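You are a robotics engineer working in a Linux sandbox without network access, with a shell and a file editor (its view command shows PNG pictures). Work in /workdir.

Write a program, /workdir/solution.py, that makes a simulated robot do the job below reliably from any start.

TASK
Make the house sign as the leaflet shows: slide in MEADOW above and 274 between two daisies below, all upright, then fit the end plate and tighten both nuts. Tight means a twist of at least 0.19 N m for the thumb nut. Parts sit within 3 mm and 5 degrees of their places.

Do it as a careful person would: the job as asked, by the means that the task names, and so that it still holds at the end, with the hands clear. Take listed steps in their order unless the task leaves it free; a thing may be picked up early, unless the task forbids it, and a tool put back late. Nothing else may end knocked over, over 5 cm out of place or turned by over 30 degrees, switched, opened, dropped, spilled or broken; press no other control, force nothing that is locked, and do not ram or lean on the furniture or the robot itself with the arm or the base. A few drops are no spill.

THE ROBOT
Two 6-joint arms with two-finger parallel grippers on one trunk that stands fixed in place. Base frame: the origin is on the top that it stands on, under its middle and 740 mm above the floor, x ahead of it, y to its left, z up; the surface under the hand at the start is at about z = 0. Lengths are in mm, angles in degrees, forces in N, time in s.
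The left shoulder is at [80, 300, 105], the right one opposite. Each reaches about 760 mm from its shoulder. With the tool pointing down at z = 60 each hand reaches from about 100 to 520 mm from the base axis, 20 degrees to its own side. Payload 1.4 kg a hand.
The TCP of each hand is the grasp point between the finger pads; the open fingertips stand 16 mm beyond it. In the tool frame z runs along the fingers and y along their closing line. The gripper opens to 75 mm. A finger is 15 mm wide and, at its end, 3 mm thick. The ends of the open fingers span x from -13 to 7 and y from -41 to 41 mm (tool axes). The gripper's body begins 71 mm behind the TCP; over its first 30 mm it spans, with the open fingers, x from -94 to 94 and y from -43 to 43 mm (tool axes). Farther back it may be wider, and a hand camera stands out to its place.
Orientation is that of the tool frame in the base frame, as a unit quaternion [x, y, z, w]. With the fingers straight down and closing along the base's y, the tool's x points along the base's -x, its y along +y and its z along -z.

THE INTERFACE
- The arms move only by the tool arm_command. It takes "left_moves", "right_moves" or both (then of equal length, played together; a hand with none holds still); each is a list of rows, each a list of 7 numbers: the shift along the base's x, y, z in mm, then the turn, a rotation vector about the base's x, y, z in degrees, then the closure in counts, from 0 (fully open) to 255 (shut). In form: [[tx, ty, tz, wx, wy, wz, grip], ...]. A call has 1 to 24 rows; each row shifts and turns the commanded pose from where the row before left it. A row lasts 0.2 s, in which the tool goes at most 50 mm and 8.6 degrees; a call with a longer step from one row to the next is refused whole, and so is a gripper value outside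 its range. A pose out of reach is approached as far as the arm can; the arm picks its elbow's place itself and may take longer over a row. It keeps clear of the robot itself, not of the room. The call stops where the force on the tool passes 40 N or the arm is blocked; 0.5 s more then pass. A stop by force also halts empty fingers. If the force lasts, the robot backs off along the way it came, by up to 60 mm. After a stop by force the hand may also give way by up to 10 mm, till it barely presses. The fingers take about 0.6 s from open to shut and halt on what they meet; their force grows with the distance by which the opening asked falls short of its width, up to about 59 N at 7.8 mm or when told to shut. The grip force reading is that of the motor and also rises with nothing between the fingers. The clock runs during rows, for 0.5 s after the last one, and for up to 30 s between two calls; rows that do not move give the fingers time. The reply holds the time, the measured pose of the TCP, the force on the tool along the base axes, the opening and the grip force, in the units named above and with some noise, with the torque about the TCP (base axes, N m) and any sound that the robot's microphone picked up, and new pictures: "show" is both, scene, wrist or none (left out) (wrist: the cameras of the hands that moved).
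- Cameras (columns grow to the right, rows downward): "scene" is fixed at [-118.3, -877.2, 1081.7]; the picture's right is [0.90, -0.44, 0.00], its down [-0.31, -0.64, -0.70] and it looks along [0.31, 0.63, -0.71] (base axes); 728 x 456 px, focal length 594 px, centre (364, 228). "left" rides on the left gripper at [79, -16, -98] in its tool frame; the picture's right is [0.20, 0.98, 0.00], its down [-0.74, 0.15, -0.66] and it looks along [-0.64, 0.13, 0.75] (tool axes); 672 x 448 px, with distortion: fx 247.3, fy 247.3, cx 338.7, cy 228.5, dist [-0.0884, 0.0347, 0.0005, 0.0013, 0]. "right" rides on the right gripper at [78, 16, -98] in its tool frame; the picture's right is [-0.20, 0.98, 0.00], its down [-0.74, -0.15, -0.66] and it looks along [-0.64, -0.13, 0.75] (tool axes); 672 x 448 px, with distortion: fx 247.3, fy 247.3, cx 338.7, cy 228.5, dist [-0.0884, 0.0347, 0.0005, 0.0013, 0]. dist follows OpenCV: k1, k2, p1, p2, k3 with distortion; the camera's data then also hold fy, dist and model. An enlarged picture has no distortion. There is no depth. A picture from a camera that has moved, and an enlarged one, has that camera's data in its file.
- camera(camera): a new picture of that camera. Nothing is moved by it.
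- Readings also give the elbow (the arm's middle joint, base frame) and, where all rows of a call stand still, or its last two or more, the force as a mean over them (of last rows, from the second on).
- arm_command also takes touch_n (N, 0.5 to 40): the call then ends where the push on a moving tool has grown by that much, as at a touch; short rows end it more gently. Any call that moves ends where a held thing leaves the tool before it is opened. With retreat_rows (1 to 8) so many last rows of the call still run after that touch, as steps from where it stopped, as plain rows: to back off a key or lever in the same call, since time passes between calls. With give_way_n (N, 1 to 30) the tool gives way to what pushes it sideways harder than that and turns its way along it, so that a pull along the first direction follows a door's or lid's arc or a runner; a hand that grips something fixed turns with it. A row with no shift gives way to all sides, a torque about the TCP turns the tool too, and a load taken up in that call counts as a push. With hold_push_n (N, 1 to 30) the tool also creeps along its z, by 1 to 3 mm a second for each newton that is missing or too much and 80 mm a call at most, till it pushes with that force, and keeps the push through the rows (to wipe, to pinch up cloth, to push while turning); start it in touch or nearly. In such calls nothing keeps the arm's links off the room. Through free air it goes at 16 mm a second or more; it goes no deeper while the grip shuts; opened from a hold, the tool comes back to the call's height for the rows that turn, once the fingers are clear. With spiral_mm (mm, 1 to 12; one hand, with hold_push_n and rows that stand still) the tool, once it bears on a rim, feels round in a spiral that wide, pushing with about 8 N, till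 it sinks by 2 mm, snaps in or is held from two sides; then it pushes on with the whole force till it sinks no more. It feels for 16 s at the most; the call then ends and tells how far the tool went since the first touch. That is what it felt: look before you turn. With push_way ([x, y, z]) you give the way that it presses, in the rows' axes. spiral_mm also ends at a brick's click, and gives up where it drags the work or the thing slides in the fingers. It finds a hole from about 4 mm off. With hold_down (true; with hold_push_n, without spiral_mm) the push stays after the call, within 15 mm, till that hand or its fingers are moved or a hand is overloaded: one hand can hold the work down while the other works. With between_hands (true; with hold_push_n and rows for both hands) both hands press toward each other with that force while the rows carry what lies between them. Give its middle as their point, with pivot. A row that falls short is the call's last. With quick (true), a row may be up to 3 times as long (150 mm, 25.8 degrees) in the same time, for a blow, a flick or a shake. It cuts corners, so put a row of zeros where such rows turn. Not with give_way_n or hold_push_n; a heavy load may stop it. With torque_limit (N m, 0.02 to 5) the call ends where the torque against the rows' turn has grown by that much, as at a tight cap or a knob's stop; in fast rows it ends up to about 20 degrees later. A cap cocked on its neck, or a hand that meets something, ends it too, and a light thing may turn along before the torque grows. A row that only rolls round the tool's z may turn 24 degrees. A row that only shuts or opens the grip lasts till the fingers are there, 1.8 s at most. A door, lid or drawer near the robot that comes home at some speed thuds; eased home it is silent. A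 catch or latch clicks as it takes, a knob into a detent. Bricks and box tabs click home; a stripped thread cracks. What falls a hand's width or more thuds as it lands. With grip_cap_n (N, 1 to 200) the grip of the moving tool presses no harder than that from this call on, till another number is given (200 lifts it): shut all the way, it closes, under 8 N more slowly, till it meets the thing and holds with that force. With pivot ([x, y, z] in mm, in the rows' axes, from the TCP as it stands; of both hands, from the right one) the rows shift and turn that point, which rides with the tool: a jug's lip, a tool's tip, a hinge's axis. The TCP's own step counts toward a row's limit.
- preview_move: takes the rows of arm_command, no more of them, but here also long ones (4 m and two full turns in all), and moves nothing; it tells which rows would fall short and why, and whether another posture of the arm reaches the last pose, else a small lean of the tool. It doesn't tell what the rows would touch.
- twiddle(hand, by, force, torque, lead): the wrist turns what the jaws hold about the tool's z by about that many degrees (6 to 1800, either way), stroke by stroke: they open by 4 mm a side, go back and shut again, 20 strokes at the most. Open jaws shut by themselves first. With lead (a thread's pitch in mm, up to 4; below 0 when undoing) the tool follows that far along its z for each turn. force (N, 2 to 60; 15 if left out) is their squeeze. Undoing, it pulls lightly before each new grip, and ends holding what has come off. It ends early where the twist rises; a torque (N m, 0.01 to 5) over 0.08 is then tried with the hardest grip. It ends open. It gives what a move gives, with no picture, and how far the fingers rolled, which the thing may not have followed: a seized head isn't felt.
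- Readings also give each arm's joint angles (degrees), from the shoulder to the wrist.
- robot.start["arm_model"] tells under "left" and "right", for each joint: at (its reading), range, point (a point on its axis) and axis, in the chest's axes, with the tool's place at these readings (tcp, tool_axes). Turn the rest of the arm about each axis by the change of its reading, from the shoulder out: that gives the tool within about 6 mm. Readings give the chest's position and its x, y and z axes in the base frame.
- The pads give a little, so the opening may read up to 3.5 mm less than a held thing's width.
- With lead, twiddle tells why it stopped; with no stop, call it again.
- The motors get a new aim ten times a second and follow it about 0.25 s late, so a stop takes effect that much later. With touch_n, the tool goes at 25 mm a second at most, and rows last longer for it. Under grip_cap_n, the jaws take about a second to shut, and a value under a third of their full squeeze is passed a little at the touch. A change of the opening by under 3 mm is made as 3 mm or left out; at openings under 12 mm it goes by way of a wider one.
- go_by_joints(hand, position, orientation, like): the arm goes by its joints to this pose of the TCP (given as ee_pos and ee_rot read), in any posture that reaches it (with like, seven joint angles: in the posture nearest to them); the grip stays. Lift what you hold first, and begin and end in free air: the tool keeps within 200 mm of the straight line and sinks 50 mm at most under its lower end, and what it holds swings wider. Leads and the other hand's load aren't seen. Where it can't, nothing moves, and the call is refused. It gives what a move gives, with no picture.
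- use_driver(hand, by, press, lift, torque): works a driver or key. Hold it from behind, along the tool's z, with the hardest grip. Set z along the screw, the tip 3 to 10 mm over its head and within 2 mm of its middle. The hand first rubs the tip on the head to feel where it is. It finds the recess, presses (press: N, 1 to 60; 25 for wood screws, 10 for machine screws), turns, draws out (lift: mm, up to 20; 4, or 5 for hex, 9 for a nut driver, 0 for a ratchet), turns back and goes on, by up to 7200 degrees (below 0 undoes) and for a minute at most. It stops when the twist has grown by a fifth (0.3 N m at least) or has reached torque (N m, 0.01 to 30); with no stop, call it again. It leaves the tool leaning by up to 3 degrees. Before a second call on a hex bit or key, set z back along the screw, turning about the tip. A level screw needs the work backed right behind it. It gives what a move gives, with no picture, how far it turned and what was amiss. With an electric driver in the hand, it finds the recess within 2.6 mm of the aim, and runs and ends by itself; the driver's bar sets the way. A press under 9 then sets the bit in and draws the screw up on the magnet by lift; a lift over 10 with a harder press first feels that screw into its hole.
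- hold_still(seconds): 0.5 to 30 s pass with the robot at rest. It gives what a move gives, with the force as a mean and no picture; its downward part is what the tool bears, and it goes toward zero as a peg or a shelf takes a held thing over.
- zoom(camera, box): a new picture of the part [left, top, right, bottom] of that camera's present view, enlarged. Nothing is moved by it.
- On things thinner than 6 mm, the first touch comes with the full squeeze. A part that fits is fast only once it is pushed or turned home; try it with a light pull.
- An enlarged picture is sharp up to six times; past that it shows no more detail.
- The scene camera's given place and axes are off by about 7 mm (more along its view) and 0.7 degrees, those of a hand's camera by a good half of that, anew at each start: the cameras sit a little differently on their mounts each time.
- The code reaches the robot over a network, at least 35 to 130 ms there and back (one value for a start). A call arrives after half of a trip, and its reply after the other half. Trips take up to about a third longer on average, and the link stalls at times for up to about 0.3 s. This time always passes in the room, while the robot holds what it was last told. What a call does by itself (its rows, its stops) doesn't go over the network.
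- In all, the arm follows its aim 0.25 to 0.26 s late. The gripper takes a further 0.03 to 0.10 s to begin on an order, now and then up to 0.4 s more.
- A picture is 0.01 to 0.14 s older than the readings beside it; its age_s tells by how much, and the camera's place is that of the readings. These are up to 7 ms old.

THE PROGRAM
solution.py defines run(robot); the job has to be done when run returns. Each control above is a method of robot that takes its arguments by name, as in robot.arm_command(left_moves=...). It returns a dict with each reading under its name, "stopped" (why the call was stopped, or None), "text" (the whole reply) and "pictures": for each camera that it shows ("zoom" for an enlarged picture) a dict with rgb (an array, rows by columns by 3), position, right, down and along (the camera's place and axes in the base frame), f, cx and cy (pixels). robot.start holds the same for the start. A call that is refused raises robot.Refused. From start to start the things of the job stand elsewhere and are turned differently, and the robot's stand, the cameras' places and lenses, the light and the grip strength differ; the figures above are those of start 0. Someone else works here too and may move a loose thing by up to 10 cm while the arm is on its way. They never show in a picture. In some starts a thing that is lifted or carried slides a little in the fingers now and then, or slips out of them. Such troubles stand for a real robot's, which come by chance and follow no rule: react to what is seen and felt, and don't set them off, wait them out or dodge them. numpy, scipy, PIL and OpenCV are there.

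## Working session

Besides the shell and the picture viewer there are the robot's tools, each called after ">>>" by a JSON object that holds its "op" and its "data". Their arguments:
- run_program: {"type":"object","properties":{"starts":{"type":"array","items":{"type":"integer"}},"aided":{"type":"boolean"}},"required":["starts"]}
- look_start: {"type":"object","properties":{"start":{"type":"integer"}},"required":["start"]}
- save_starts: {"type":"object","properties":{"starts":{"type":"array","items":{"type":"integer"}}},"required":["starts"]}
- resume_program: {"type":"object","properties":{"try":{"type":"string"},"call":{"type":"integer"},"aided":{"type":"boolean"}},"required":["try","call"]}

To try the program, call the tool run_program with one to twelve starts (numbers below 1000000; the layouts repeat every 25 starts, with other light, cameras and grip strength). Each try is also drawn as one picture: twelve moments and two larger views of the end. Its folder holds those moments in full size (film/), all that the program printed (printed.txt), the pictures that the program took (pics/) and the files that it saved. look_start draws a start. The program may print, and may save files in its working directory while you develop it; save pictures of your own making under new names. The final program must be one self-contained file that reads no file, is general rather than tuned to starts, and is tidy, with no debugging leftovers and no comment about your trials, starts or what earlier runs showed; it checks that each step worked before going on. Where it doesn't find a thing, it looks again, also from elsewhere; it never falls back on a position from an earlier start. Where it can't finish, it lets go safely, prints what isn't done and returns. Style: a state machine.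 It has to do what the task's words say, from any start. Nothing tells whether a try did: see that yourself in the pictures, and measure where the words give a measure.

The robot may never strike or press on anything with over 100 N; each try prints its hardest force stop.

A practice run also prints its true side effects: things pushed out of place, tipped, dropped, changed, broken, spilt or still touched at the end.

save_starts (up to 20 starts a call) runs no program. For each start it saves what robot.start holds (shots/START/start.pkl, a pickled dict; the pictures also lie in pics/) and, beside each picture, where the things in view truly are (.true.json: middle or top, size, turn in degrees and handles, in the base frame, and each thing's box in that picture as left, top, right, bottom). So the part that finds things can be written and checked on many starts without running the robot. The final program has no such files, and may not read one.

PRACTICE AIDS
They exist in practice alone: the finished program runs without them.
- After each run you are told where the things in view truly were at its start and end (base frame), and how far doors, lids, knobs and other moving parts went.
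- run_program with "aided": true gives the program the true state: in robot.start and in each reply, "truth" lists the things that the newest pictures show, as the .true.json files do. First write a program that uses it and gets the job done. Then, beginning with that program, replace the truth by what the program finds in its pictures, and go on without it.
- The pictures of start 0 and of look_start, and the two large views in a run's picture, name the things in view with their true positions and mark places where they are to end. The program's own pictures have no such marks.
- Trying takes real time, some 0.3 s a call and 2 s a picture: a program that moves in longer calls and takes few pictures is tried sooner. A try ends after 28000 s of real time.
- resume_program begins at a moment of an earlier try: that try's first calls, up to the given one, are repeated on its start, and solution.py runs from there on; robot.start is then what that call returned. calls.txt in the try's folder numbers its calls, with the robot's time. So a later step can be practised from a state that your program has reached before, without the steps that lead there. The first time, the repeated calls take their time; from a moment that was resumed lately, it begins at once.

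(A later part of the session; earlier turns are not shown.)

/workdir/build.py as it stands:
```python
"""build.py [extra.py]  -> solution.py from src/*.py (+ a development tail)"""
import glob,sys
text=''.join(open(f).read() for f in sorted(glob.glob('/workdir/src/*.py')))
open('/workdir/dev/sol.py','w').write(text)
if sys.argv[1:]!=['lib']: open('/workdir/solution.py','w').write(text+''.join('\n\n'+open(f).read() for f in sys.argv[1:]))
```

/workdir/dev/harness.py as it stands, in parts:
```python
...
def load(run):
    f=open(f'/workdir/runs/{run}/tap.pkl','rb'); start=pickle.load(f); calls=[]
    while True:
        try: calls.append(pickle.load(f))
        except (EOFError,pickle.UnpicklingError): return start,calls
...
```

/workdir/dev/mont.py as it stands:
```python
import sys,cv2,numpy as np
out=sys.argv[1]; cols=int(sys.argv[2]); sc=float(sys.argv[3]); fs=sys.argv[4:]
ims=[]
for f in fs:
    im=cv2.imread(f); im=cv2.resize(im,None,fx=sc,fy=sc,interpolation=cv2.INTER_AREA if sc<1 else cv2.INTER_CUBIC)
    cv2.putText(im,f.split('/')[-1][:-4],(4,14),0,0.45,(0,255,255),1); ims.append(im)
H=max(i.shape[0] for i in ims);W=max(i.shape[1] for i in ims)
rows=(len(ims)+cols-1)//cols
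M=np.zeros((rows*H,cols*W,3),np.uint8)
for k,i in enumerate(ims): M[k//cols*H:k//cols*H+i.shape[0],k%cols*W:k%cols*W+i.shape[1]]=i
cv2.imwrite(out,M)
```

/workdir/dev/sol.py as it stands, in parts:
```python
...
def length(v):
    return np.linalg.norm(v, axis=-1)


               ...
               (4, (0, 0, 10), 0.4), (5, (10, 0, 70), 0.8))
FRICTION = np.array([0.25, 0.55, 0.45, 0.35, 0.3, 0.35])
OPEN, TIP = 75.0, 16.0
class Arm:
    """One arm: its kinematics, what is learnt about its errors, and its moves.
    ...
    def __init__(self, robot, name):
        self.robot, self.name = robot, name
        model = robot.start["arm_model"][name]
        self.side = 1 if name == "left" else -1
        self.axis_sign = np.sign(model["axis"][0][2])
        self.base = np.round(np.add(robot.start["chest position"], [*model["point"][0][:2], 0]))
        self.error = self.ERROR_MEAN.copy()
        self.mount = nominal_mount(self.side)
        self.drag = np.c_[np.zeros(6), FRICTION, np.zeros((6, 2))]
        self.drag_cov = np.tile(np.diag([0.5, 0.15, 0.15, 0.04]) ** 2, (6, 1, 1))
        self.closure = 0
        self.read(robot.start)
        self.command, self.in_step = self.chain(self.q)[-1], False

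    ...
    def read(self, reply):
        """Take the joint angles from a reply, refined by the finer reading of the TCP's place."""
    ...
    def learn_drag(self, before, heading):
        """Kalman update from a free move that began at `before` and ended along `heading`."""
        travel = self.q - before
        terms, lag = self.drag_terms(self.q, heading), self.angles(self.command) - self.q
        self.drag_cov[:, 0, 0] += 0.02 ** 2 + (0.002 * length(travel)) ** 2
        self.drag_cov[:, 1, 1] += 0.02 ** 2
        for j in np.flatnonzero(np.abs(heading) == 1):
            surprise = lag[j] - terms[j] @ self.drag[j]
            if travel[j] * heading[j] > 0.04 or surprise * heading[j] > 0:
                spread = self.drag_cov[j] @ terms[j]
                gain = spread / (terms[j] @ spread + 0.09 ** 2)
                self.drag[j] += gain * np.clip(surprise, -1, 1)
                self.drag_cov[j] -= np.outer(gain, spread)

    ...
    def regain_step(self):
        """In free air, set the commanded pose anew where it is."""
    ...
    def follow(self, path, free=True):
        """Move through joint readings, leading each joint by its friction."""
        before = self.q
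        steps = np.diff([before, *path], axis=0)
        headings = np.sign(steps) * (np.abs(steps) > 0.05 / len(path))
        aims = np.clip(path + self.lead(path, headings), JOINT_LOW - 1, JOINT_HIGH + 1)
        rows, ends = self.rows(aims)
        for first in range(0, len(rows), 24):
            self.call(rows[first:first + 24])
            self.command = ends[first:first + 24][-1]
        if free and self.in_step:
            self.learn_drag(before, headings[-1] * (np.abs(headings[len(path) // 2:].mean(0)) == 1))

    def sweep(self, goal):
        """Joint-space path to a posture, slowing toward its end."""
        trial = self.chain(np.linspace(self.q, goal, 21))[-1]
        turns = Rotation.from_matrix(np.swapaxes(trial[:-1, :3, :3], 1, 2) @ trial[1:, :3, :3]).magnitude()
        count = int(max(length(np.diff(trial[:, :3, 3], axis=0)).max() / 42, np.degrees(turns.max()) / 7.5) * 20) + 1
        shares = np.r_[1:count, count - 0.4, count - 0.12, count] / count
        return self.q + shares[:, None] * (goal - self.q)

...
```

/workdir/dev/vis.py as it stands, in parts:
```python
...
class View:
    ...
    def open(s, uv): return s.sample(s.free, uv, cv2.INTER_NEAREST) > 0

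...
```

>>> {"op": "run_program", "data": {"starts": [13]}}

```text
start 13: the program ran to its end; ended at 162 s after 107 calls; force stops 0; side effects: none; picture: runs/011_start13/film.png
truly, at the start (base frame, mm): slate sign frame middle [332.0, 214.0, 19.0], turned -92.0 degrees; letter m tile middle [175.0, 168.0, 4.0], turned -69.0 degrees; letter e tile middle [292.0, 493.0, 4.0], turned -100.0 degrees; letter a tile middle [375.0, 447.0, 4.0], turned -46.0 degrees; letter d tile middle [366.0, -36.0, 4.0], turned -131.0 degrees; letter o tile middle [184.0, 264.0, 4.0], turned 52.0 degrees; letter w tile middle [159.0, 89.0, 4.0], turned -112.0 degrees; daisy tile middle [192.0, 376.0, 4.0], turned 76.0 degrees; number two tile middle [492.0, -11.0, 4.0], turned 30.0 degrees; number seven tile middle [476.0, 470.0, 4.0], turned 163.0 degrees; number four tile middle [446.0, -142.0, 4.0], turned -107.0 degrees; daisy tile middle [342.0, -177.0, 4.0], turned -46.0 degrees; end plate middle [470.0, 233.0, 10.0], turned -9.0 degrees; thumb nut middle [478.0, 347.0, 7.0], turned -93.0 degrees; thumb nut middle [501.0, 102.0, 7.0], turned -158.0 degrees; sun picture tile middle [368.0, -367.0, 5.0], turned 2.0 degrees
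truly, at the end (base frame, mm): slate sign frame middle [332.0, 214.0, 19.0], turned -92.0 degrees; letter m tile middle [175.0, 168.0, 4.0], turned -69.0 degrees; letter e tile middle [292.0, 493.0, 4.0], turned -100.0 degrees; letter a tile middle [375.0, 447.0, 4.0], turned -46.0 degrees; letter d tile middle [366.0, -36.0, 4.0], turned -131.0 degrees; letter o tile middle [184.0, 264.0, 4.0], turned 52.0 degrees; letter w tile middle [159.0, 89.0, 4.0], turned -112.0 degrees; daisy tile middle [192.0, 376.0, 4.0], turned 76.0 degrees; number two tile middle [492.0, -11.0, 4.0], turned 30.0 degrees; number seven tile middle [476.0, 470.0, 4.0], turned 163.0 degrees; number four tile middle [446.0, -142.0, 4.0], turned -107.0 degrees; daisy tile middle [342.0, -177.0, 4.0], turned -46.0 degrees; end plate middle [470.0, 233.0, 10.0], turned -9.0 degrees; thumb nut middle [478.0, 347.0, 7.0], turned -93.0 degrees; thumb nut middle [501.0, 102.0, 7.0], turned -158.0 degrees; sun picture tile middle [368.0, -367.0, 5.0], turned 2.0 degrees
```

```bash
cd /workdir; cat runs/011_start13/log.txt
```

```text
0.5 1 mean [ 0.1   0.27  0.44 -0.36 -0.42 -0.13 -0.45 -1.55  3.35] 
   sd [0.08 0.11 0.06 0.09 0.15 0.05 0.45 0.45 0.39] 
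   diff sd [0.08 0.06 0.03 0.05 0.12 0.06 0.19 0.37 0.33]
[[-0.07  0.3   0.09 -0.1  -0.17 -0.49 -0.5  -1.   -0.71 -0.63 -0.8  -1.3 ]
 [-2.4  -1.61 -2.07 -1.4  -0.8  -1.21 -1.01 -1.52 -1.81 -1.13 -1.54 -2.04]
 [ 3.18  2.78  3.02  3.1   3.2   3.61  2.93  3.43  3.71  4.21  3.3   3.71]]
1 1 mean [ 0.09  0.42  0.02 -0.09 -0.43 -0.26 -1.04 -1.27  2.24] 
   sd [0.1  0.11 0.03 0.05 0.14 0.1  0.26 0.65 0.38] 
   diff sd [0.09 0.12 0.03 0.06 0.13 0.07 0.23 0.41 0.47]
[[-1.   -1.19 -0.72 -1.09 -0.6  -0.79 -0.9  -1.1  -1.57 -1.21 -1.32 -0.99]
 [-1.01 -1.71 -1.29 -0.81 -0.12 -0.9  -0.51 -1.21 -1.71 -1.31 -2.1  -2.57]
 [ 1.9   2.42  1.49  2.48  2.61  1.8   2.46  2.7   2.2   2.7   1.8   2.31]]
2 1 mean [ 0.13  0.45 -0.03 -0.22 -0.4  -0.21 -1.79 -1.25  2.25] 
   sd [0.1  0.14 0.08 0.11 0.14 0.07 0.43 0.23 0.57] 
   diff sd [0.12 0.17 0.04 0.11 0.16 0.06 0.42 0.22 0.69]
[[-1.61 -1.5  -2.39 -2.11 -1.1  -2.09 -1.77 -1.57 -1.32 -1.39 -2.29 -2.39]
 [-0.97 -1.33 -1.28 -0.91 -1.48 -1.51 -1.01 -0.9  -1.32 -1.52 -1.41 -1.39]
 [ 2.09  1.76  3.36  2.41  2.98  1.51  2.57  2.19  2.12  1.61  2.81  1.59]]
0.5 4 mean [ 0.16  0.51 -0.04 -0.19 -0.42 -0.15 -1.79 -1.49  2.47] 
   sd [0.08 0.11 0.09 0.08 0.14 0.13 0.22 0.35 0.49] 
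   diff sd [0.09 0.13 0.05 0.07 0.15 0.1  0.25 0.31 0.52]
[[-1.98 -1.49 -1.67 -1.69 -1.88 -1.49 -2.17 -1.91 -1.69 -1.59 -2.12 -1.79]
 [-1.38 -1.43 -1.2  -1.38 -1.49 -1.6  -1.9  -1.91 -1.25 -1.12 -1.   -2.22]
 [ 2.91  2.87  2.59  2.83  2.38  2.19  2.7   1.8   2.81  1.39  2.11  3.08]]
0.1 5 mean [ 0.22  0.34  0.35 -0.43 -0.26  0.33 -1.14 -1.78  3.26] 
   sd [0.07 0.06 0.07 0.08 0.02 0.18 0.31 0.43 0.42] 
   diff sd [0.08 0.05 0.05 0.07 0.01 0.05 0.32 0.4  0.29]
[[-1.   -1.21 -0.7  -1.29 -1.09 -1.29 -1.79 -0.81 -0.88 -0.78 -1.32 -1.52]
 [-1.87 -1.97 -1.   -1.5  -1.88 -1.2  -1.51 -2.09 -2.7  -1.89 -2.09 -1.64]
 [ 2.8   3.21  2.8   3.2   2.9   3.21  3.71  3.68  3.97  3.85  3.    2.78]]
drift [ 0.37  0.39  0.08 -0.21 -0.23 -0.13] [-1.51 -2.12  2.38]
drift [ 0.12  0.51  0.18 -0.23 -0.26 -0.13] [-0.79 -1.1   3.28]
drift [ 0.27  0.35  0.26 -0.4  -0.33 -0.13] [-1.42 -1.92  3.01]
drift [ 0.19  0.2   0.3  -0.71 -0.44 -0.03] [-2.41 -1.61  2.68]
drift [ 0.13  0.46  0.15 -0.41 -0.36 -0.03] [-1.7  -1.29  3.11]
drift [ 0.23  0.61  0.07 -0.14 -0.26 -0.13] [-1.08 -1.59  3.28]
drift [ 0.16  0.48  0.06 -0.13 -0.12 -0.04] [-0.8  -0.93  2.59]
drift [ 0.25  0.38  0.05 -0.13 -0.28  0.07] [-1.08 -1.88  2.19]
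drift [ 0.24  0.56 -0.35 -0.21 -0.11  0.16] [-2.91 -0.84  1.41]
drift [ 0.11  0.36  0.24 -0.33 -0.55 -0.03] [-1.09 -1.9   3.01]
```

```bash
cd /workdir; python - <<'E'
import re
s=open('src/b_arm.py').read()
s=s.replace("FRICTION = np.array([0.25, 0.55, 0.45, 0.35, 0.3, 0.35])","FRICTION = np.array([0.17, 0.35, 0.42, 0.27, 0.2, 0.2])")
s=s.replace("np.diag([0.5, 0.15, 0.15, 0.04])","np.diag([0.35, 0.09, 0.08, 0.02])")
s=s.replace("+= 0.02 ** 2 + (0.002 * length(travel)) ** 2","+= 0.025 ** 2 + (0.0012 * length(travel)) ** 2").replace("[:, 1, 1] += 0.02 ** 2","[:, 1, 1] += 0.008 ** 2").replace("0.09 ** 2)","0.14 ** 2)").replace("np.clip(surprise, -1, 1)","np.clip(surprise, -0.6, 0.6)")
s=s.replace("headings = np.sign(steps) * (np.abs(steps) > 0.05 / len(path))","headings = np.clip(steps * len(path) / 0.15, -1, 1)")
open('src/b_arm.py','w').write(s)
E
cat > dev/x3.py <<'E'
import sys,pickle; sys.path.insert(0,'/workdir/dev')
def run(robot):
    arms=[Arm(robot,'left'),Arm(robot,'right')]; L=[]; PARK=np.array([0,-35,75,85,0,0.])
    def shot(a,box=None):
        c=a.name if a else 'scene'
        r=robot.camera(camera=c) if box is None else robot.zoom(camera=c,box=box)
        L.append(dict(cam=c,box=box,q=a.q.copy() if a else None,qs=[b.q.copy() for b in arms],gap=a.gap if a else None,pic=list(r['pictures'].values())[0],truth=r.get('truth')))
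    for a in arms:
        a.regain_step(); a.follow(a.sweep(np.r_[a.q[0],PARK[1:]])); a.follow(a.sweep(PARK))
    shot(None)
    for b in ([0,0,400,250],[328,0,728,250],[0,206,400,456],[328,206,728,456]): shot(None,b)
    for a in arms:
        for az,roll in ((0,0),(-25,-90),(-55,0),(-70,90),(25,90),(55,0),(70,-90))[:7 if a.side>0 else 4]:
            a.follow(a.sweep(np.array([az*a.side,-15,85,85,0,roll*a.side])))
            shot(a); shot(a,[0,0,360,240]); shot(a,[312,0,672,240])
        a.follow(a.sweep(PARK))
    pickle.dump(dict(start=robot.start,log=L),open('survey.pkl','wb'))
E
python build.py dev/x3.py; df -h . | tail -1
```

```text
/dev/vda        252G  1.9G   80G   3% /
```

>>> {"op": "run_program", "data": {"starts": [0,1,10,12], "aided": true}}

```text
start 0: the program ran to its end; ended at 61 s after 59 calls; force stops 0; side effects: none; picture: runs/012_start0/film.png
truly, at the start (base frame, mm): slate sign frame middle [258.0, 13.0, 19.0], turned -180.0 degrees; letter m tile middle [425.0, -220.0, 4.0], turned -133.0 degrees; letter e tile middle [183.0, 236.0, 4.0], turned -132.0 degrees; letter a tile middle [275.0, 332.0, 4.0], turned -2.0 degrees; letter d tile middle [271.0, -296.0, 4.0], turned -57.0 degrees; letter o tile middle [311.0, 402.0, 4.0], turned -103.0 degrees; letter w tile middle [227.0, -409.0, 4.0], turned 10.0 degrees; daisy tile middle [293.0, 198.0, 4.0], turned -149.0 degrees; number two tile middle [425.0, -320.0, 4.0], turned 136.0 degrees; number seven tile middle [557.0, 396.0, 4.0], turned 90.0 degrees; number four tile middle [556.0, -284.0, 4.0], turned 155.0 degrees; daisy tile middle [264.0, -195.0, 4.0], turned -87.0 degrees; end plate middle [463.0, 84.0, 10.0], turned 1.0 degrees; thumb nut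 middle [399.0, 227.0, 7.0], turned 91.0 degrees; thumb nut middle [348.0, -146.0, 7.0], turned -90.0 degrees; number five tile middle [369.0, 330.0, 4.0], turned -94.0 degrees
truly, at the end (base frame, mm): slate sign frame middle [258.0, 13.0, 19.0], turned -180.0 degrees; letter m tile middle [425.0, -220.0, 4.0], turned -133.0 degrees; letter e tile middle [183.0, 236.0, 4.0], turned -132.0 degrees; letter a tile middle [275.0, 332.0, 4.0], turned -2.0 degrees; letter d tile middle [271.0, -296.0, 4.0], turned -57.0 degrees; letter o tile middle [311.0, 402.0, 4.0], turned -103.0 degrees; letter w tile middle [227.0, -409.0, 4.0], turned 10.0 degrees; number two tile middle [425.0, -320.0, 4.0], turned 136.0 degrees; number seven tile middle [557.0, 396.0, 4.0], turned 90.0 degrees; number four tile middle [556.0, -284.0, 4.0], turned 155.0 degrees; daisy tile middle [264.0, -195.0, 4.0], turned -87.0 degrees; end plate middle [463.0, 84.0, 10.0], turned 1.0 degrees; thumb nut middle [348.0, -146.0, 7.0], turned -90.0 degrees

start 1: the program ran to its end; ended at 64 s after 59 calls; force stops 0; side effects: none; picture: runs/012_start1/film.png
truly, at the start (base frame, mm): slate sign frame middle [285.0, 283.0, 19.0], turned -88.0 degrees; letter m tile middle [242.0, -103.0, 4.0], turned 83.0 degrees; letter e tile middle [156.0, 544.0, 4.0], turned 36.0 degrees; letter a tile middle [431.0, 530.0, 4.0], turned 101.0 degrees; letter d tile middle [363.0, 3.0, 4.0], turned -175.0 degrees; letter o tile middle [73.0, 641.0, 4.0], turned 49.0 degrees; letter w tile middle [134.0, 228.0, 4.0], turned 17.0 degrees; daisy tile middle [518.0, 566.0, 4.0], turned 26.0 degrees; number two tile middle [249.0, 45.0, 4.0], turned -59.0 degrees; number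 seven tile middle [328.0, 551.0, 4.0], turned 10.0 degrees; number four tile middle [40.0, 131.0, 4.0], turned 0.0 degrees; daisy tile middle [405.0, -126.0, 4.0], turned -5.0 degrees; end plate middle [430.0, 292.0, 10.0], turned -180.0 degrees; thumb nut middle [329.0, 489.0, 7.0], turned -76.0 degrees; thumb nut middle [451.0, 157.0, 7.0], turned -124.0 degrees; cloud picture tile middle [412.0, -267.0, 5.0], turned -177.0 degrees
truly, at the end (base frame, mm): slate sign frame middle [285.0, 283.0, 19.0], turned -88.0 degrees; letter m tile middle [242.0, -103.0, 4.0], turned 83.0 degrees; letter e tile middle [156.0, 544.0, 4.0], turned 36.0 degrees; letter a tile middle [431.0, 530.0, 4.0], turned 101.0 degrees; letter o tile middle [73.0, 641.0, 4.0], turned 49.0 degrees; letter w tile middle [134.0, 228.0, 4.0], turned 17.0 degrees; daisy tile middle [518.0, 566.0, 4.0], turned 26.0 degrees; number two tile middle [249.0, 45.0, 4.0], turned -59.0 degrees; number seven tile middle [328.0, 551.0, 4.0], turned 10.0 degrees; number four tile middle [40.0, 131.0, 4.0], turned 0.0 degrees; daisy tile middle [405.0, -126.0, 4.0], turned -5.0 degrees; end plate middle [430.0, 292.0, 10.0], turned -180.0 degrees; thumb nut middle [329.0, 489.0, 7.0], turned -76.0 degrees; thumb nut middle [451.0, 157.0, 7.0], turned -124.0 degrees; sail picture tile middle [224.0, -267.0, 5.0], turned -85.0 degrees; goldfish picture tile middle [224.0, -361.0, 5.0], turned 177.0 degrees

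start 10: the program ran to its end; ended at 65 s after 59 calls; force stops 0; side effects: none; picture: runs/012_start10/film.png
truly, at the start (base frame, mm): slate sign frame middle [219.0, 528.0, 19.0], turned -176.0 degrees; letter m tile middle [425.0, 267.0, 4.0], turned 151.0 degrees; letter e tile middle [451.0, 716.0, 4.0], turned -88.0 degrees; letter a tile middle [146.0, 673.0, 4.0], turned -179.0 degrees; letter d tile middle [306.0, 364.0, 4.0], turned -58.0 degrees; letter o tile middle [97.0, 750.0, 4.0], turned 66.0 degrees; daisy tile middle [299.0, 698.0, 4.0], turned 170.0 degrees; number two tile middle [389.0, 117.0, 4.0], turned 38.0 degrees; number seven tile middle [545.0, 721.0, 4.0], turned 85.0 degrees; number four tile middle [199.0, 113.0, 4.0], turned 31.0 degrees; daisy tile middle [143.0, 202.0, 4.0], turned -21.0 degrees; end plate middle [460.0, 444.0, 10.0], turned 0.0 degrees; thumb nut middle [425.0, 606.0, 7.0], turned -49.0 degrees; thumb nut middle [455.0, 169.0, 7.0], turned -180.0 degrees; starfish picture tile middle [368.0, -261.0, 5.0], turned -93.0 degrees; lighthouse picture tile middle [368.0, -355.0, 5.0], turned -4.0 degrees
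truly, at the end (base frame, mm): slate sign frame middle [219.0, 528.0, 19.0], turned -176.0 degrees; letter m tile middle [425.0, 267.0, 4.0], turned 151.0 degrees; letter e tile middle [451.0, 716.0, 4.0], turned -88.0 degrees; letter a tile middle [146.0, 673.0, 4.0], turned -179.0 degrees; letter d tile middle [306.0, 364.0, 4.0], turned -58.0 degrees; letter o tile middle [97.0, 750.0, 4.0], turned 66.0 degrees; letter w tile middle [130.0, 46.0, 4.0], turned -90.0 degrees; daisy tile middle [299.0, 698.0, 4.0], turned 170.0 degrees; number two tile middle [389.0, 117.0, 4.0], turned 38.0 degrees; number seven tile middle [545.0, 721.0, 4.0], turned 85.0 degrees; number four tile middle [199.0, 113.0, 4.0], turned 31.0 degrees; daisy tile middle [143.0, 202.0, 4.0], turned -21.0 degrees; end plate middle [460.0, 444.0, 10.0], turned 0.0 degrees; thumb nut middle [425.0, 606.0, 7.0], turned -49.0 degrees; thumb nut middle [455.0, 169.0, 7.0], turned -180.0 degrees; goldfish picture tile middle [274.0, -261.0, 5.0], turned 177.0 degrees

start 12: the program crashed; ended at 8 s after 5 calls; force stops 0; side effects: none; picture: runs/012_start12/film.png
truly, at the start (base frame, mm): slate sign frame middle [401.0, 136.0, 19.0], turned 84.0 degrees; letter m tile middle [213.0, 79.0, 4.0], turned 95.0 degrees; letter e tile middle [632.0, 69.0, 4.0], turned -33.0 degrees; letter a tile middle [633.0, -87.0, 4.0], turned 91.0 degrees; letter d tile middle [352.0, -97.0, 4.0], turned 130.0 degrees; letter o tile middle [742.0, 140.0, 4.0], turned -119.0 degrees; letter w tile middle [128.0, -47.0, 4.0], turned 152.0 degrees; daisy tile middle [757.0, 14.0, 4.0], turned -79.0 degrees; number two tile middle [79.0, 110.0, 4.0], turned 56.0 degrees; number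 seven tile middle [722.0, -302.0, 4.0], turned 116.0 degrees; number four tile middle [138.0, -210.0, 4.0], turned 65.0 degrees; daisy tile middle [218.0, -20.0, 4.0], turned 147.0 degrees; end plate middle [390.0, -192.0, 10.0], turned -89.0 degrees; thumb nut middle [543.0, -172.0, 7.0], turned -128.0 degrees; thumb nut middle [263.0, -190.0, 7.0], turned 142.0 degrees; leaflet middle [433.0, -348.0, 133.0], turned 179.0 degrees
truly, at the end (base frame, mm): slate sign frame middle [401.0, 136.0, 19.0], turned 84.0 degrees; letter m tile middle [213.0, 79.0, 4.0], turned 95.0 degrees; letter e tile middle [632.0, 69.0, 4.0], turned -33.0 degrees; letter a tile middle [633.0, -87.0, 4.0], turned 91.0 degrees; letter d tile middle [352.0, -97.0, 4.0], turned 130.0 degrees; letter o tile middle [742.0, 140.0, 4.0], turned -119.0 degrees; letter w tile middle [128.0, -47.0, 4.0], turned 152.0 degrees; daisy tile middle [757.0, 14.0, 4.0], turned -79.0 degrees; number two tile middle [79.0, 110.0, 4.0], turned 56.0 degrees; number seven tile middle [722.0, -302.0, 4.0], turned 116.0 degrees; number four tile middle [138.0, -210.0, 4.0], turned 65.0 degrees; daisy tile middle [218.0, -20.0, 4.0], turned 147.0 degrees; end plate middle [390.0, -192.0, 10.0], turned -89.0 degrees; thumb nut middle [543.0, -172.0, 7.0], turned -128.0 degrees; thumb nut middle [263.0, -190.0, 7.0], turned 142.0 degrees; leaflet middle [433.0, -348.0, 133.0], turned 179.0 degrees
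Traceback (most recent call last):
  File "solution.py", line 328, in run
    a.regain_step(); a.follow(a.sweep(np.r_[a.q[0],PARK[1:]])); a.follow(a.sweep(PARK))
                     ~~~~~~~~^^^^^^^^^^^^^^^^^^^^^^^^^^^^^^^^^
  File "solution.py", line 269, in follow
    self.call(rows[first:first + 24])
    ~~~~~~~~~^^^^^^^^^^^^^^^^^^^^^^^^
  File "solution.py", line 246, in call
    raise Setback(f"the {self.name} arm stopped: {self.reply['stopped'] or 'a move fell short'}")
<run_path>.Setback: the right arm stopped: stopped in row 10 (right hand): the arm was blocked (forearm on something outside); the commanded pose is now the measured one
```

```bash
cd /workdir; ls runs | tail -4; python dev/mont.py tmp/a.png 4 0.7 runs/012_start1/pics/0[0-9][0-9]_{left,right}.png runs/012_start1/pics/0*_scene.png
```

```text
012_start0
012_start1
012_start10
012_start12
```

View /workdir/tmp/a.png

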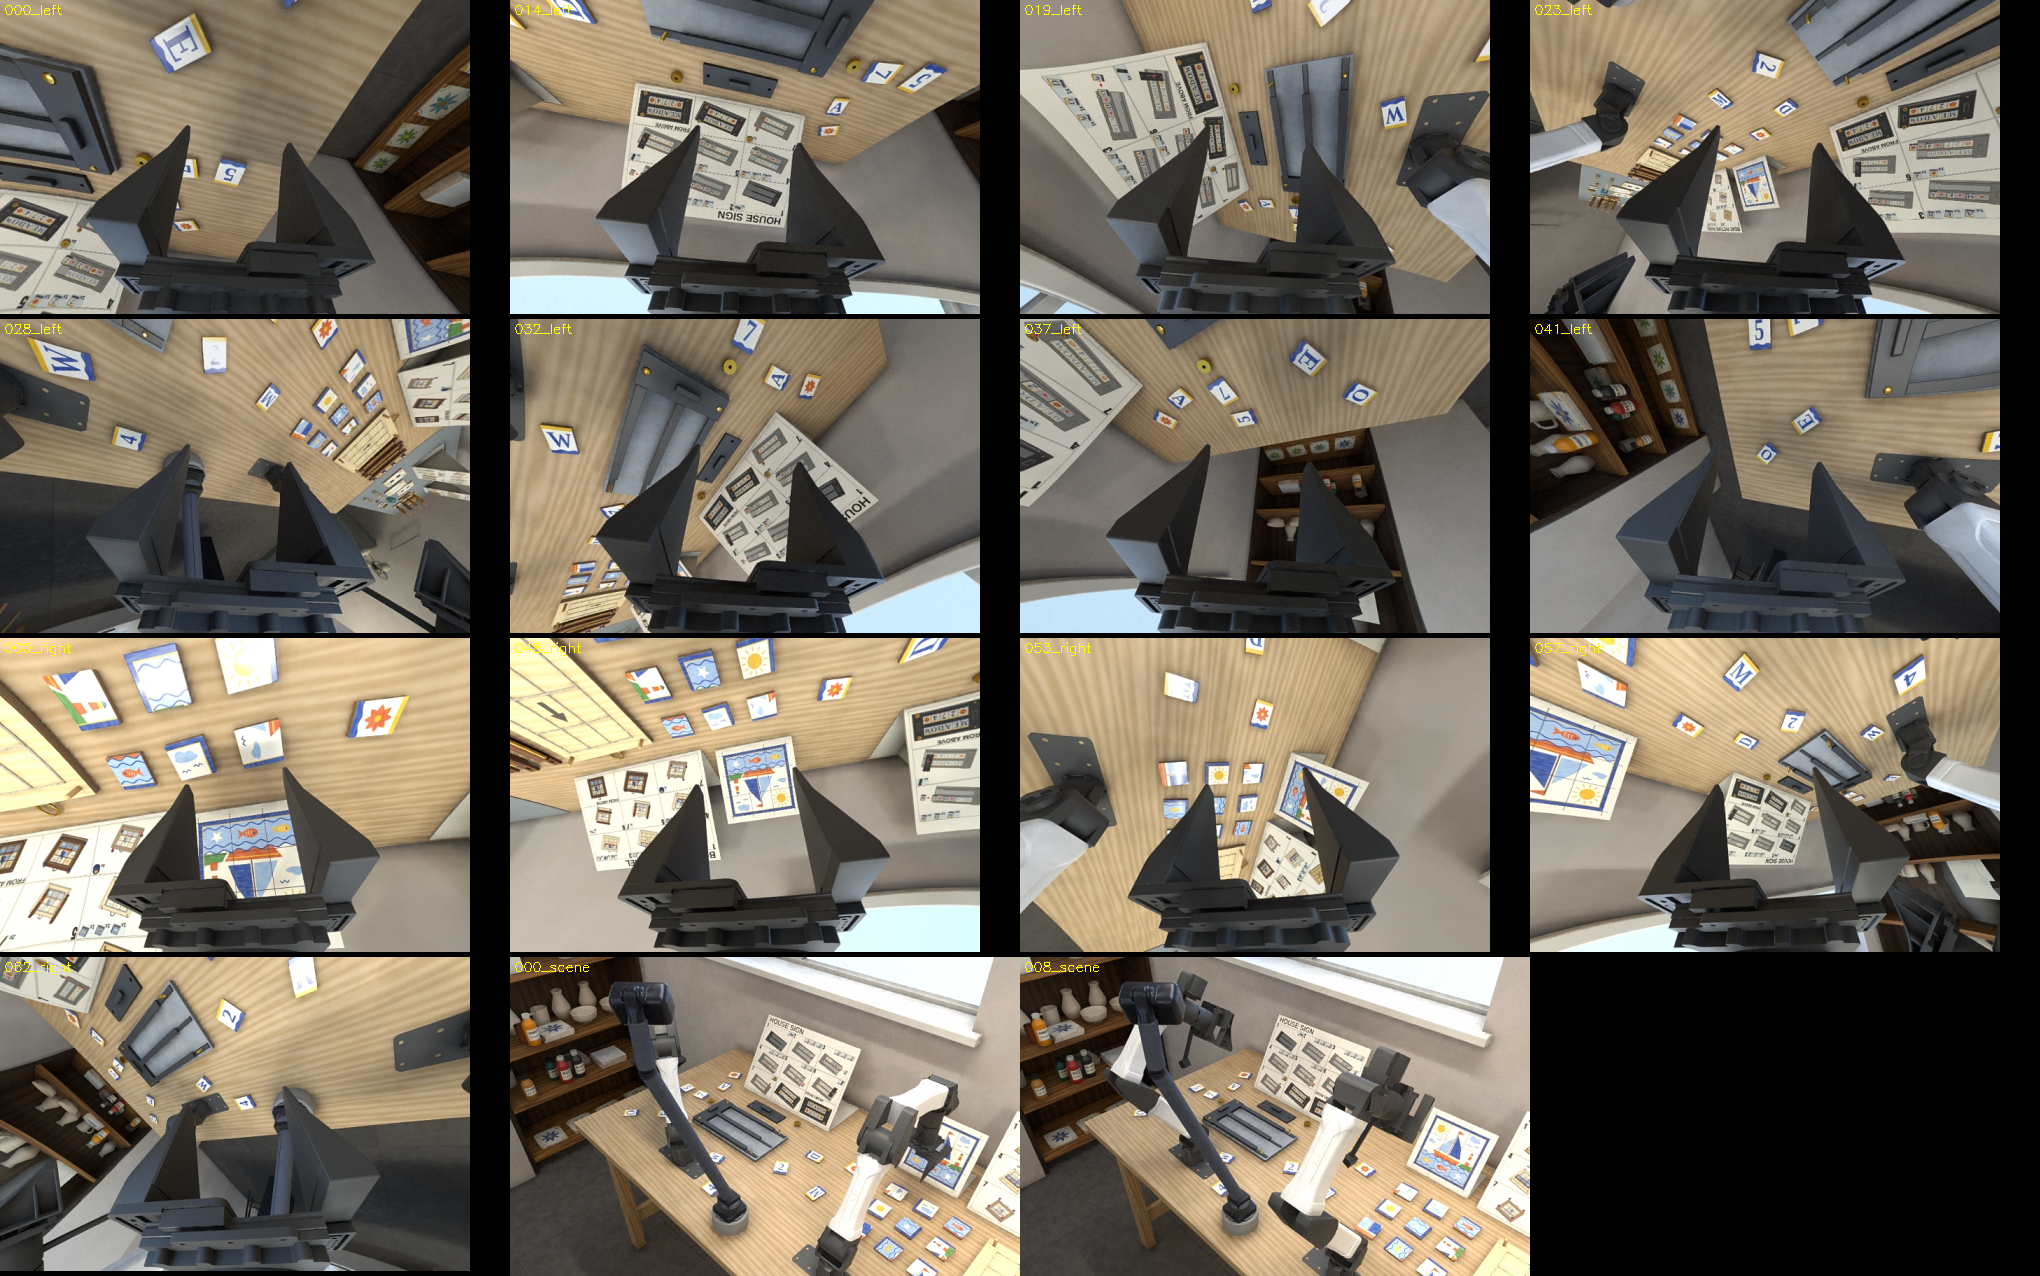

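```bash
cd /workdir; ls runs/012_start12/film; cat runs/012_start12/calls.txt | cut -c1-250; python - <<'E'
import pickle
for s in (12,1):
    r=pickle.load(open(f'shots/{s}/start.pkl','rb')); print(r['left_joint angles'],r['right_joint angles'],r['right_ee_pos'])
E
python dev/mont.py tmp/a.png 2 1 $(ls runs/012_start12/film/* | tail -3) shots/12/pics/000_right.png
```

```text
00_0s.png
01_0s.png
02_0s.png
03_6s.png
04_6s.png
05_6s.png
06_6s.png
07_6s.png
08_6s.png
09_8s.png
10_8s.png
11_8s.png
1 0.8 s go_by_joints
2 3.6 s arm_command
3 4.8 s arm_command
4 5.6 s go_by_joints
5 8.1 s arm_command
[0.4, 25.2, 0.0, 76.3, 79.0, 89.7, 0.5] [11.9, 25.7, 0.0, 72.4, 82.7, 89.7, 11.9] [389.7, -220.3, 127.9]
[-62.1, 21.6, 0.0, 81.1, 76.8, 90.3, -62.0] [0.5, 26.1, 0.0, 73.6, 81.8, 89.6, 0.5] [397.4, -295.7, 120.8]
```

View /workdir/tmp/a.png

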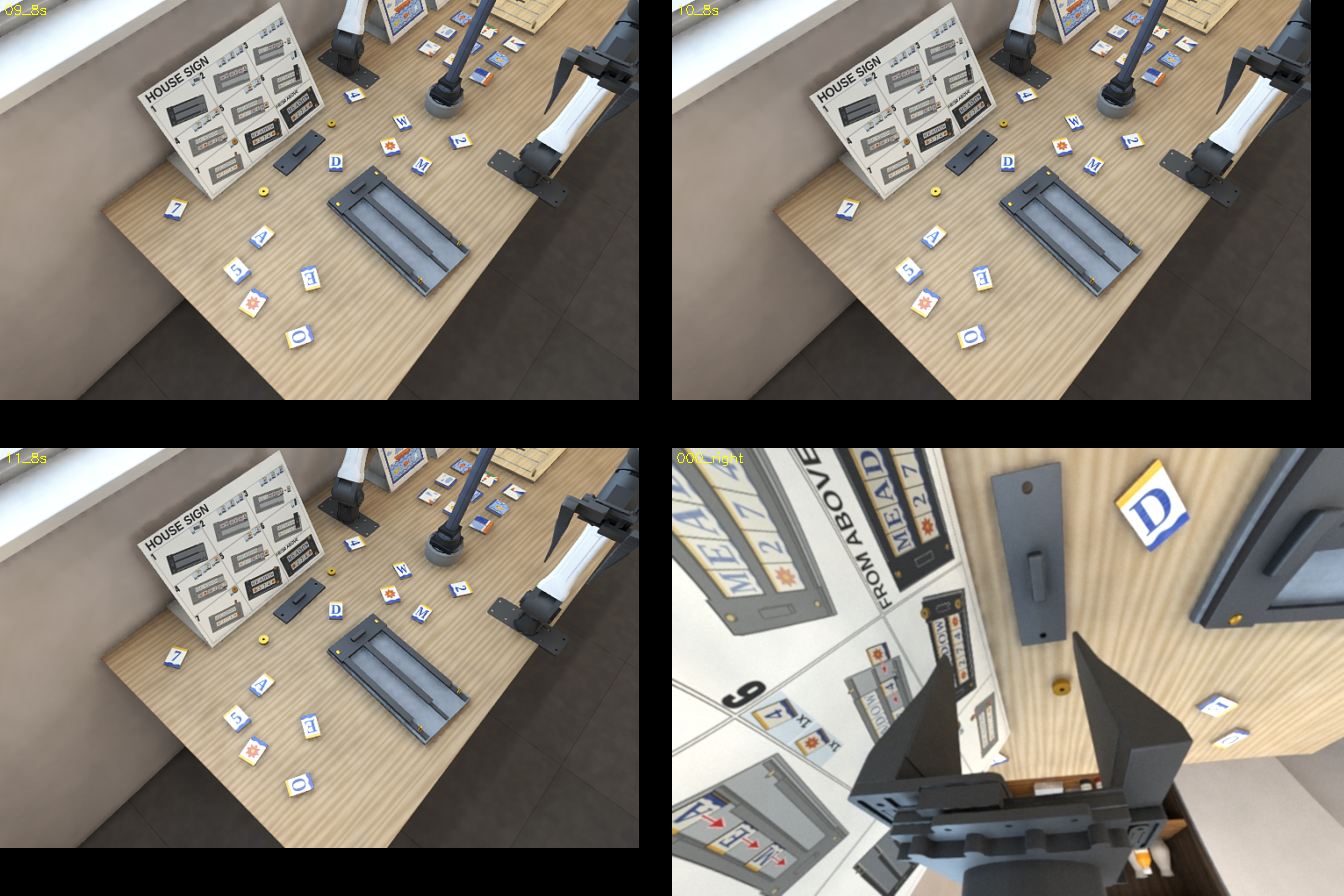

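```bash
cd /workdir; ls runs/012_start10/pics | grep zoom.png | tr '\n' ' '; python dev/mont.py tmp/a.png 3 1 runs/012_start10/pics/{010,016,030,039,043,058}_zoom.png
```

```text
009_zoom.png 010_zoom.png 011_zoom.png 012_zoom.png 015_zoom.png 016_zoom.png 020_zoom.png 021_zoom.png 024_zoom.png 025_zoom.png 029_zoom.png 030_zoom.png 033_zoom.png 034_zoom.png 038_zoom.png 039_zoom.png 042_zoom.png 043_zoom.png 049_zoom.png 050_zoom.png 054_zoom.png 055_zoom.png 058_zoom.png 059_zoom.png 063_zoom.png 064_zoom.png 
```

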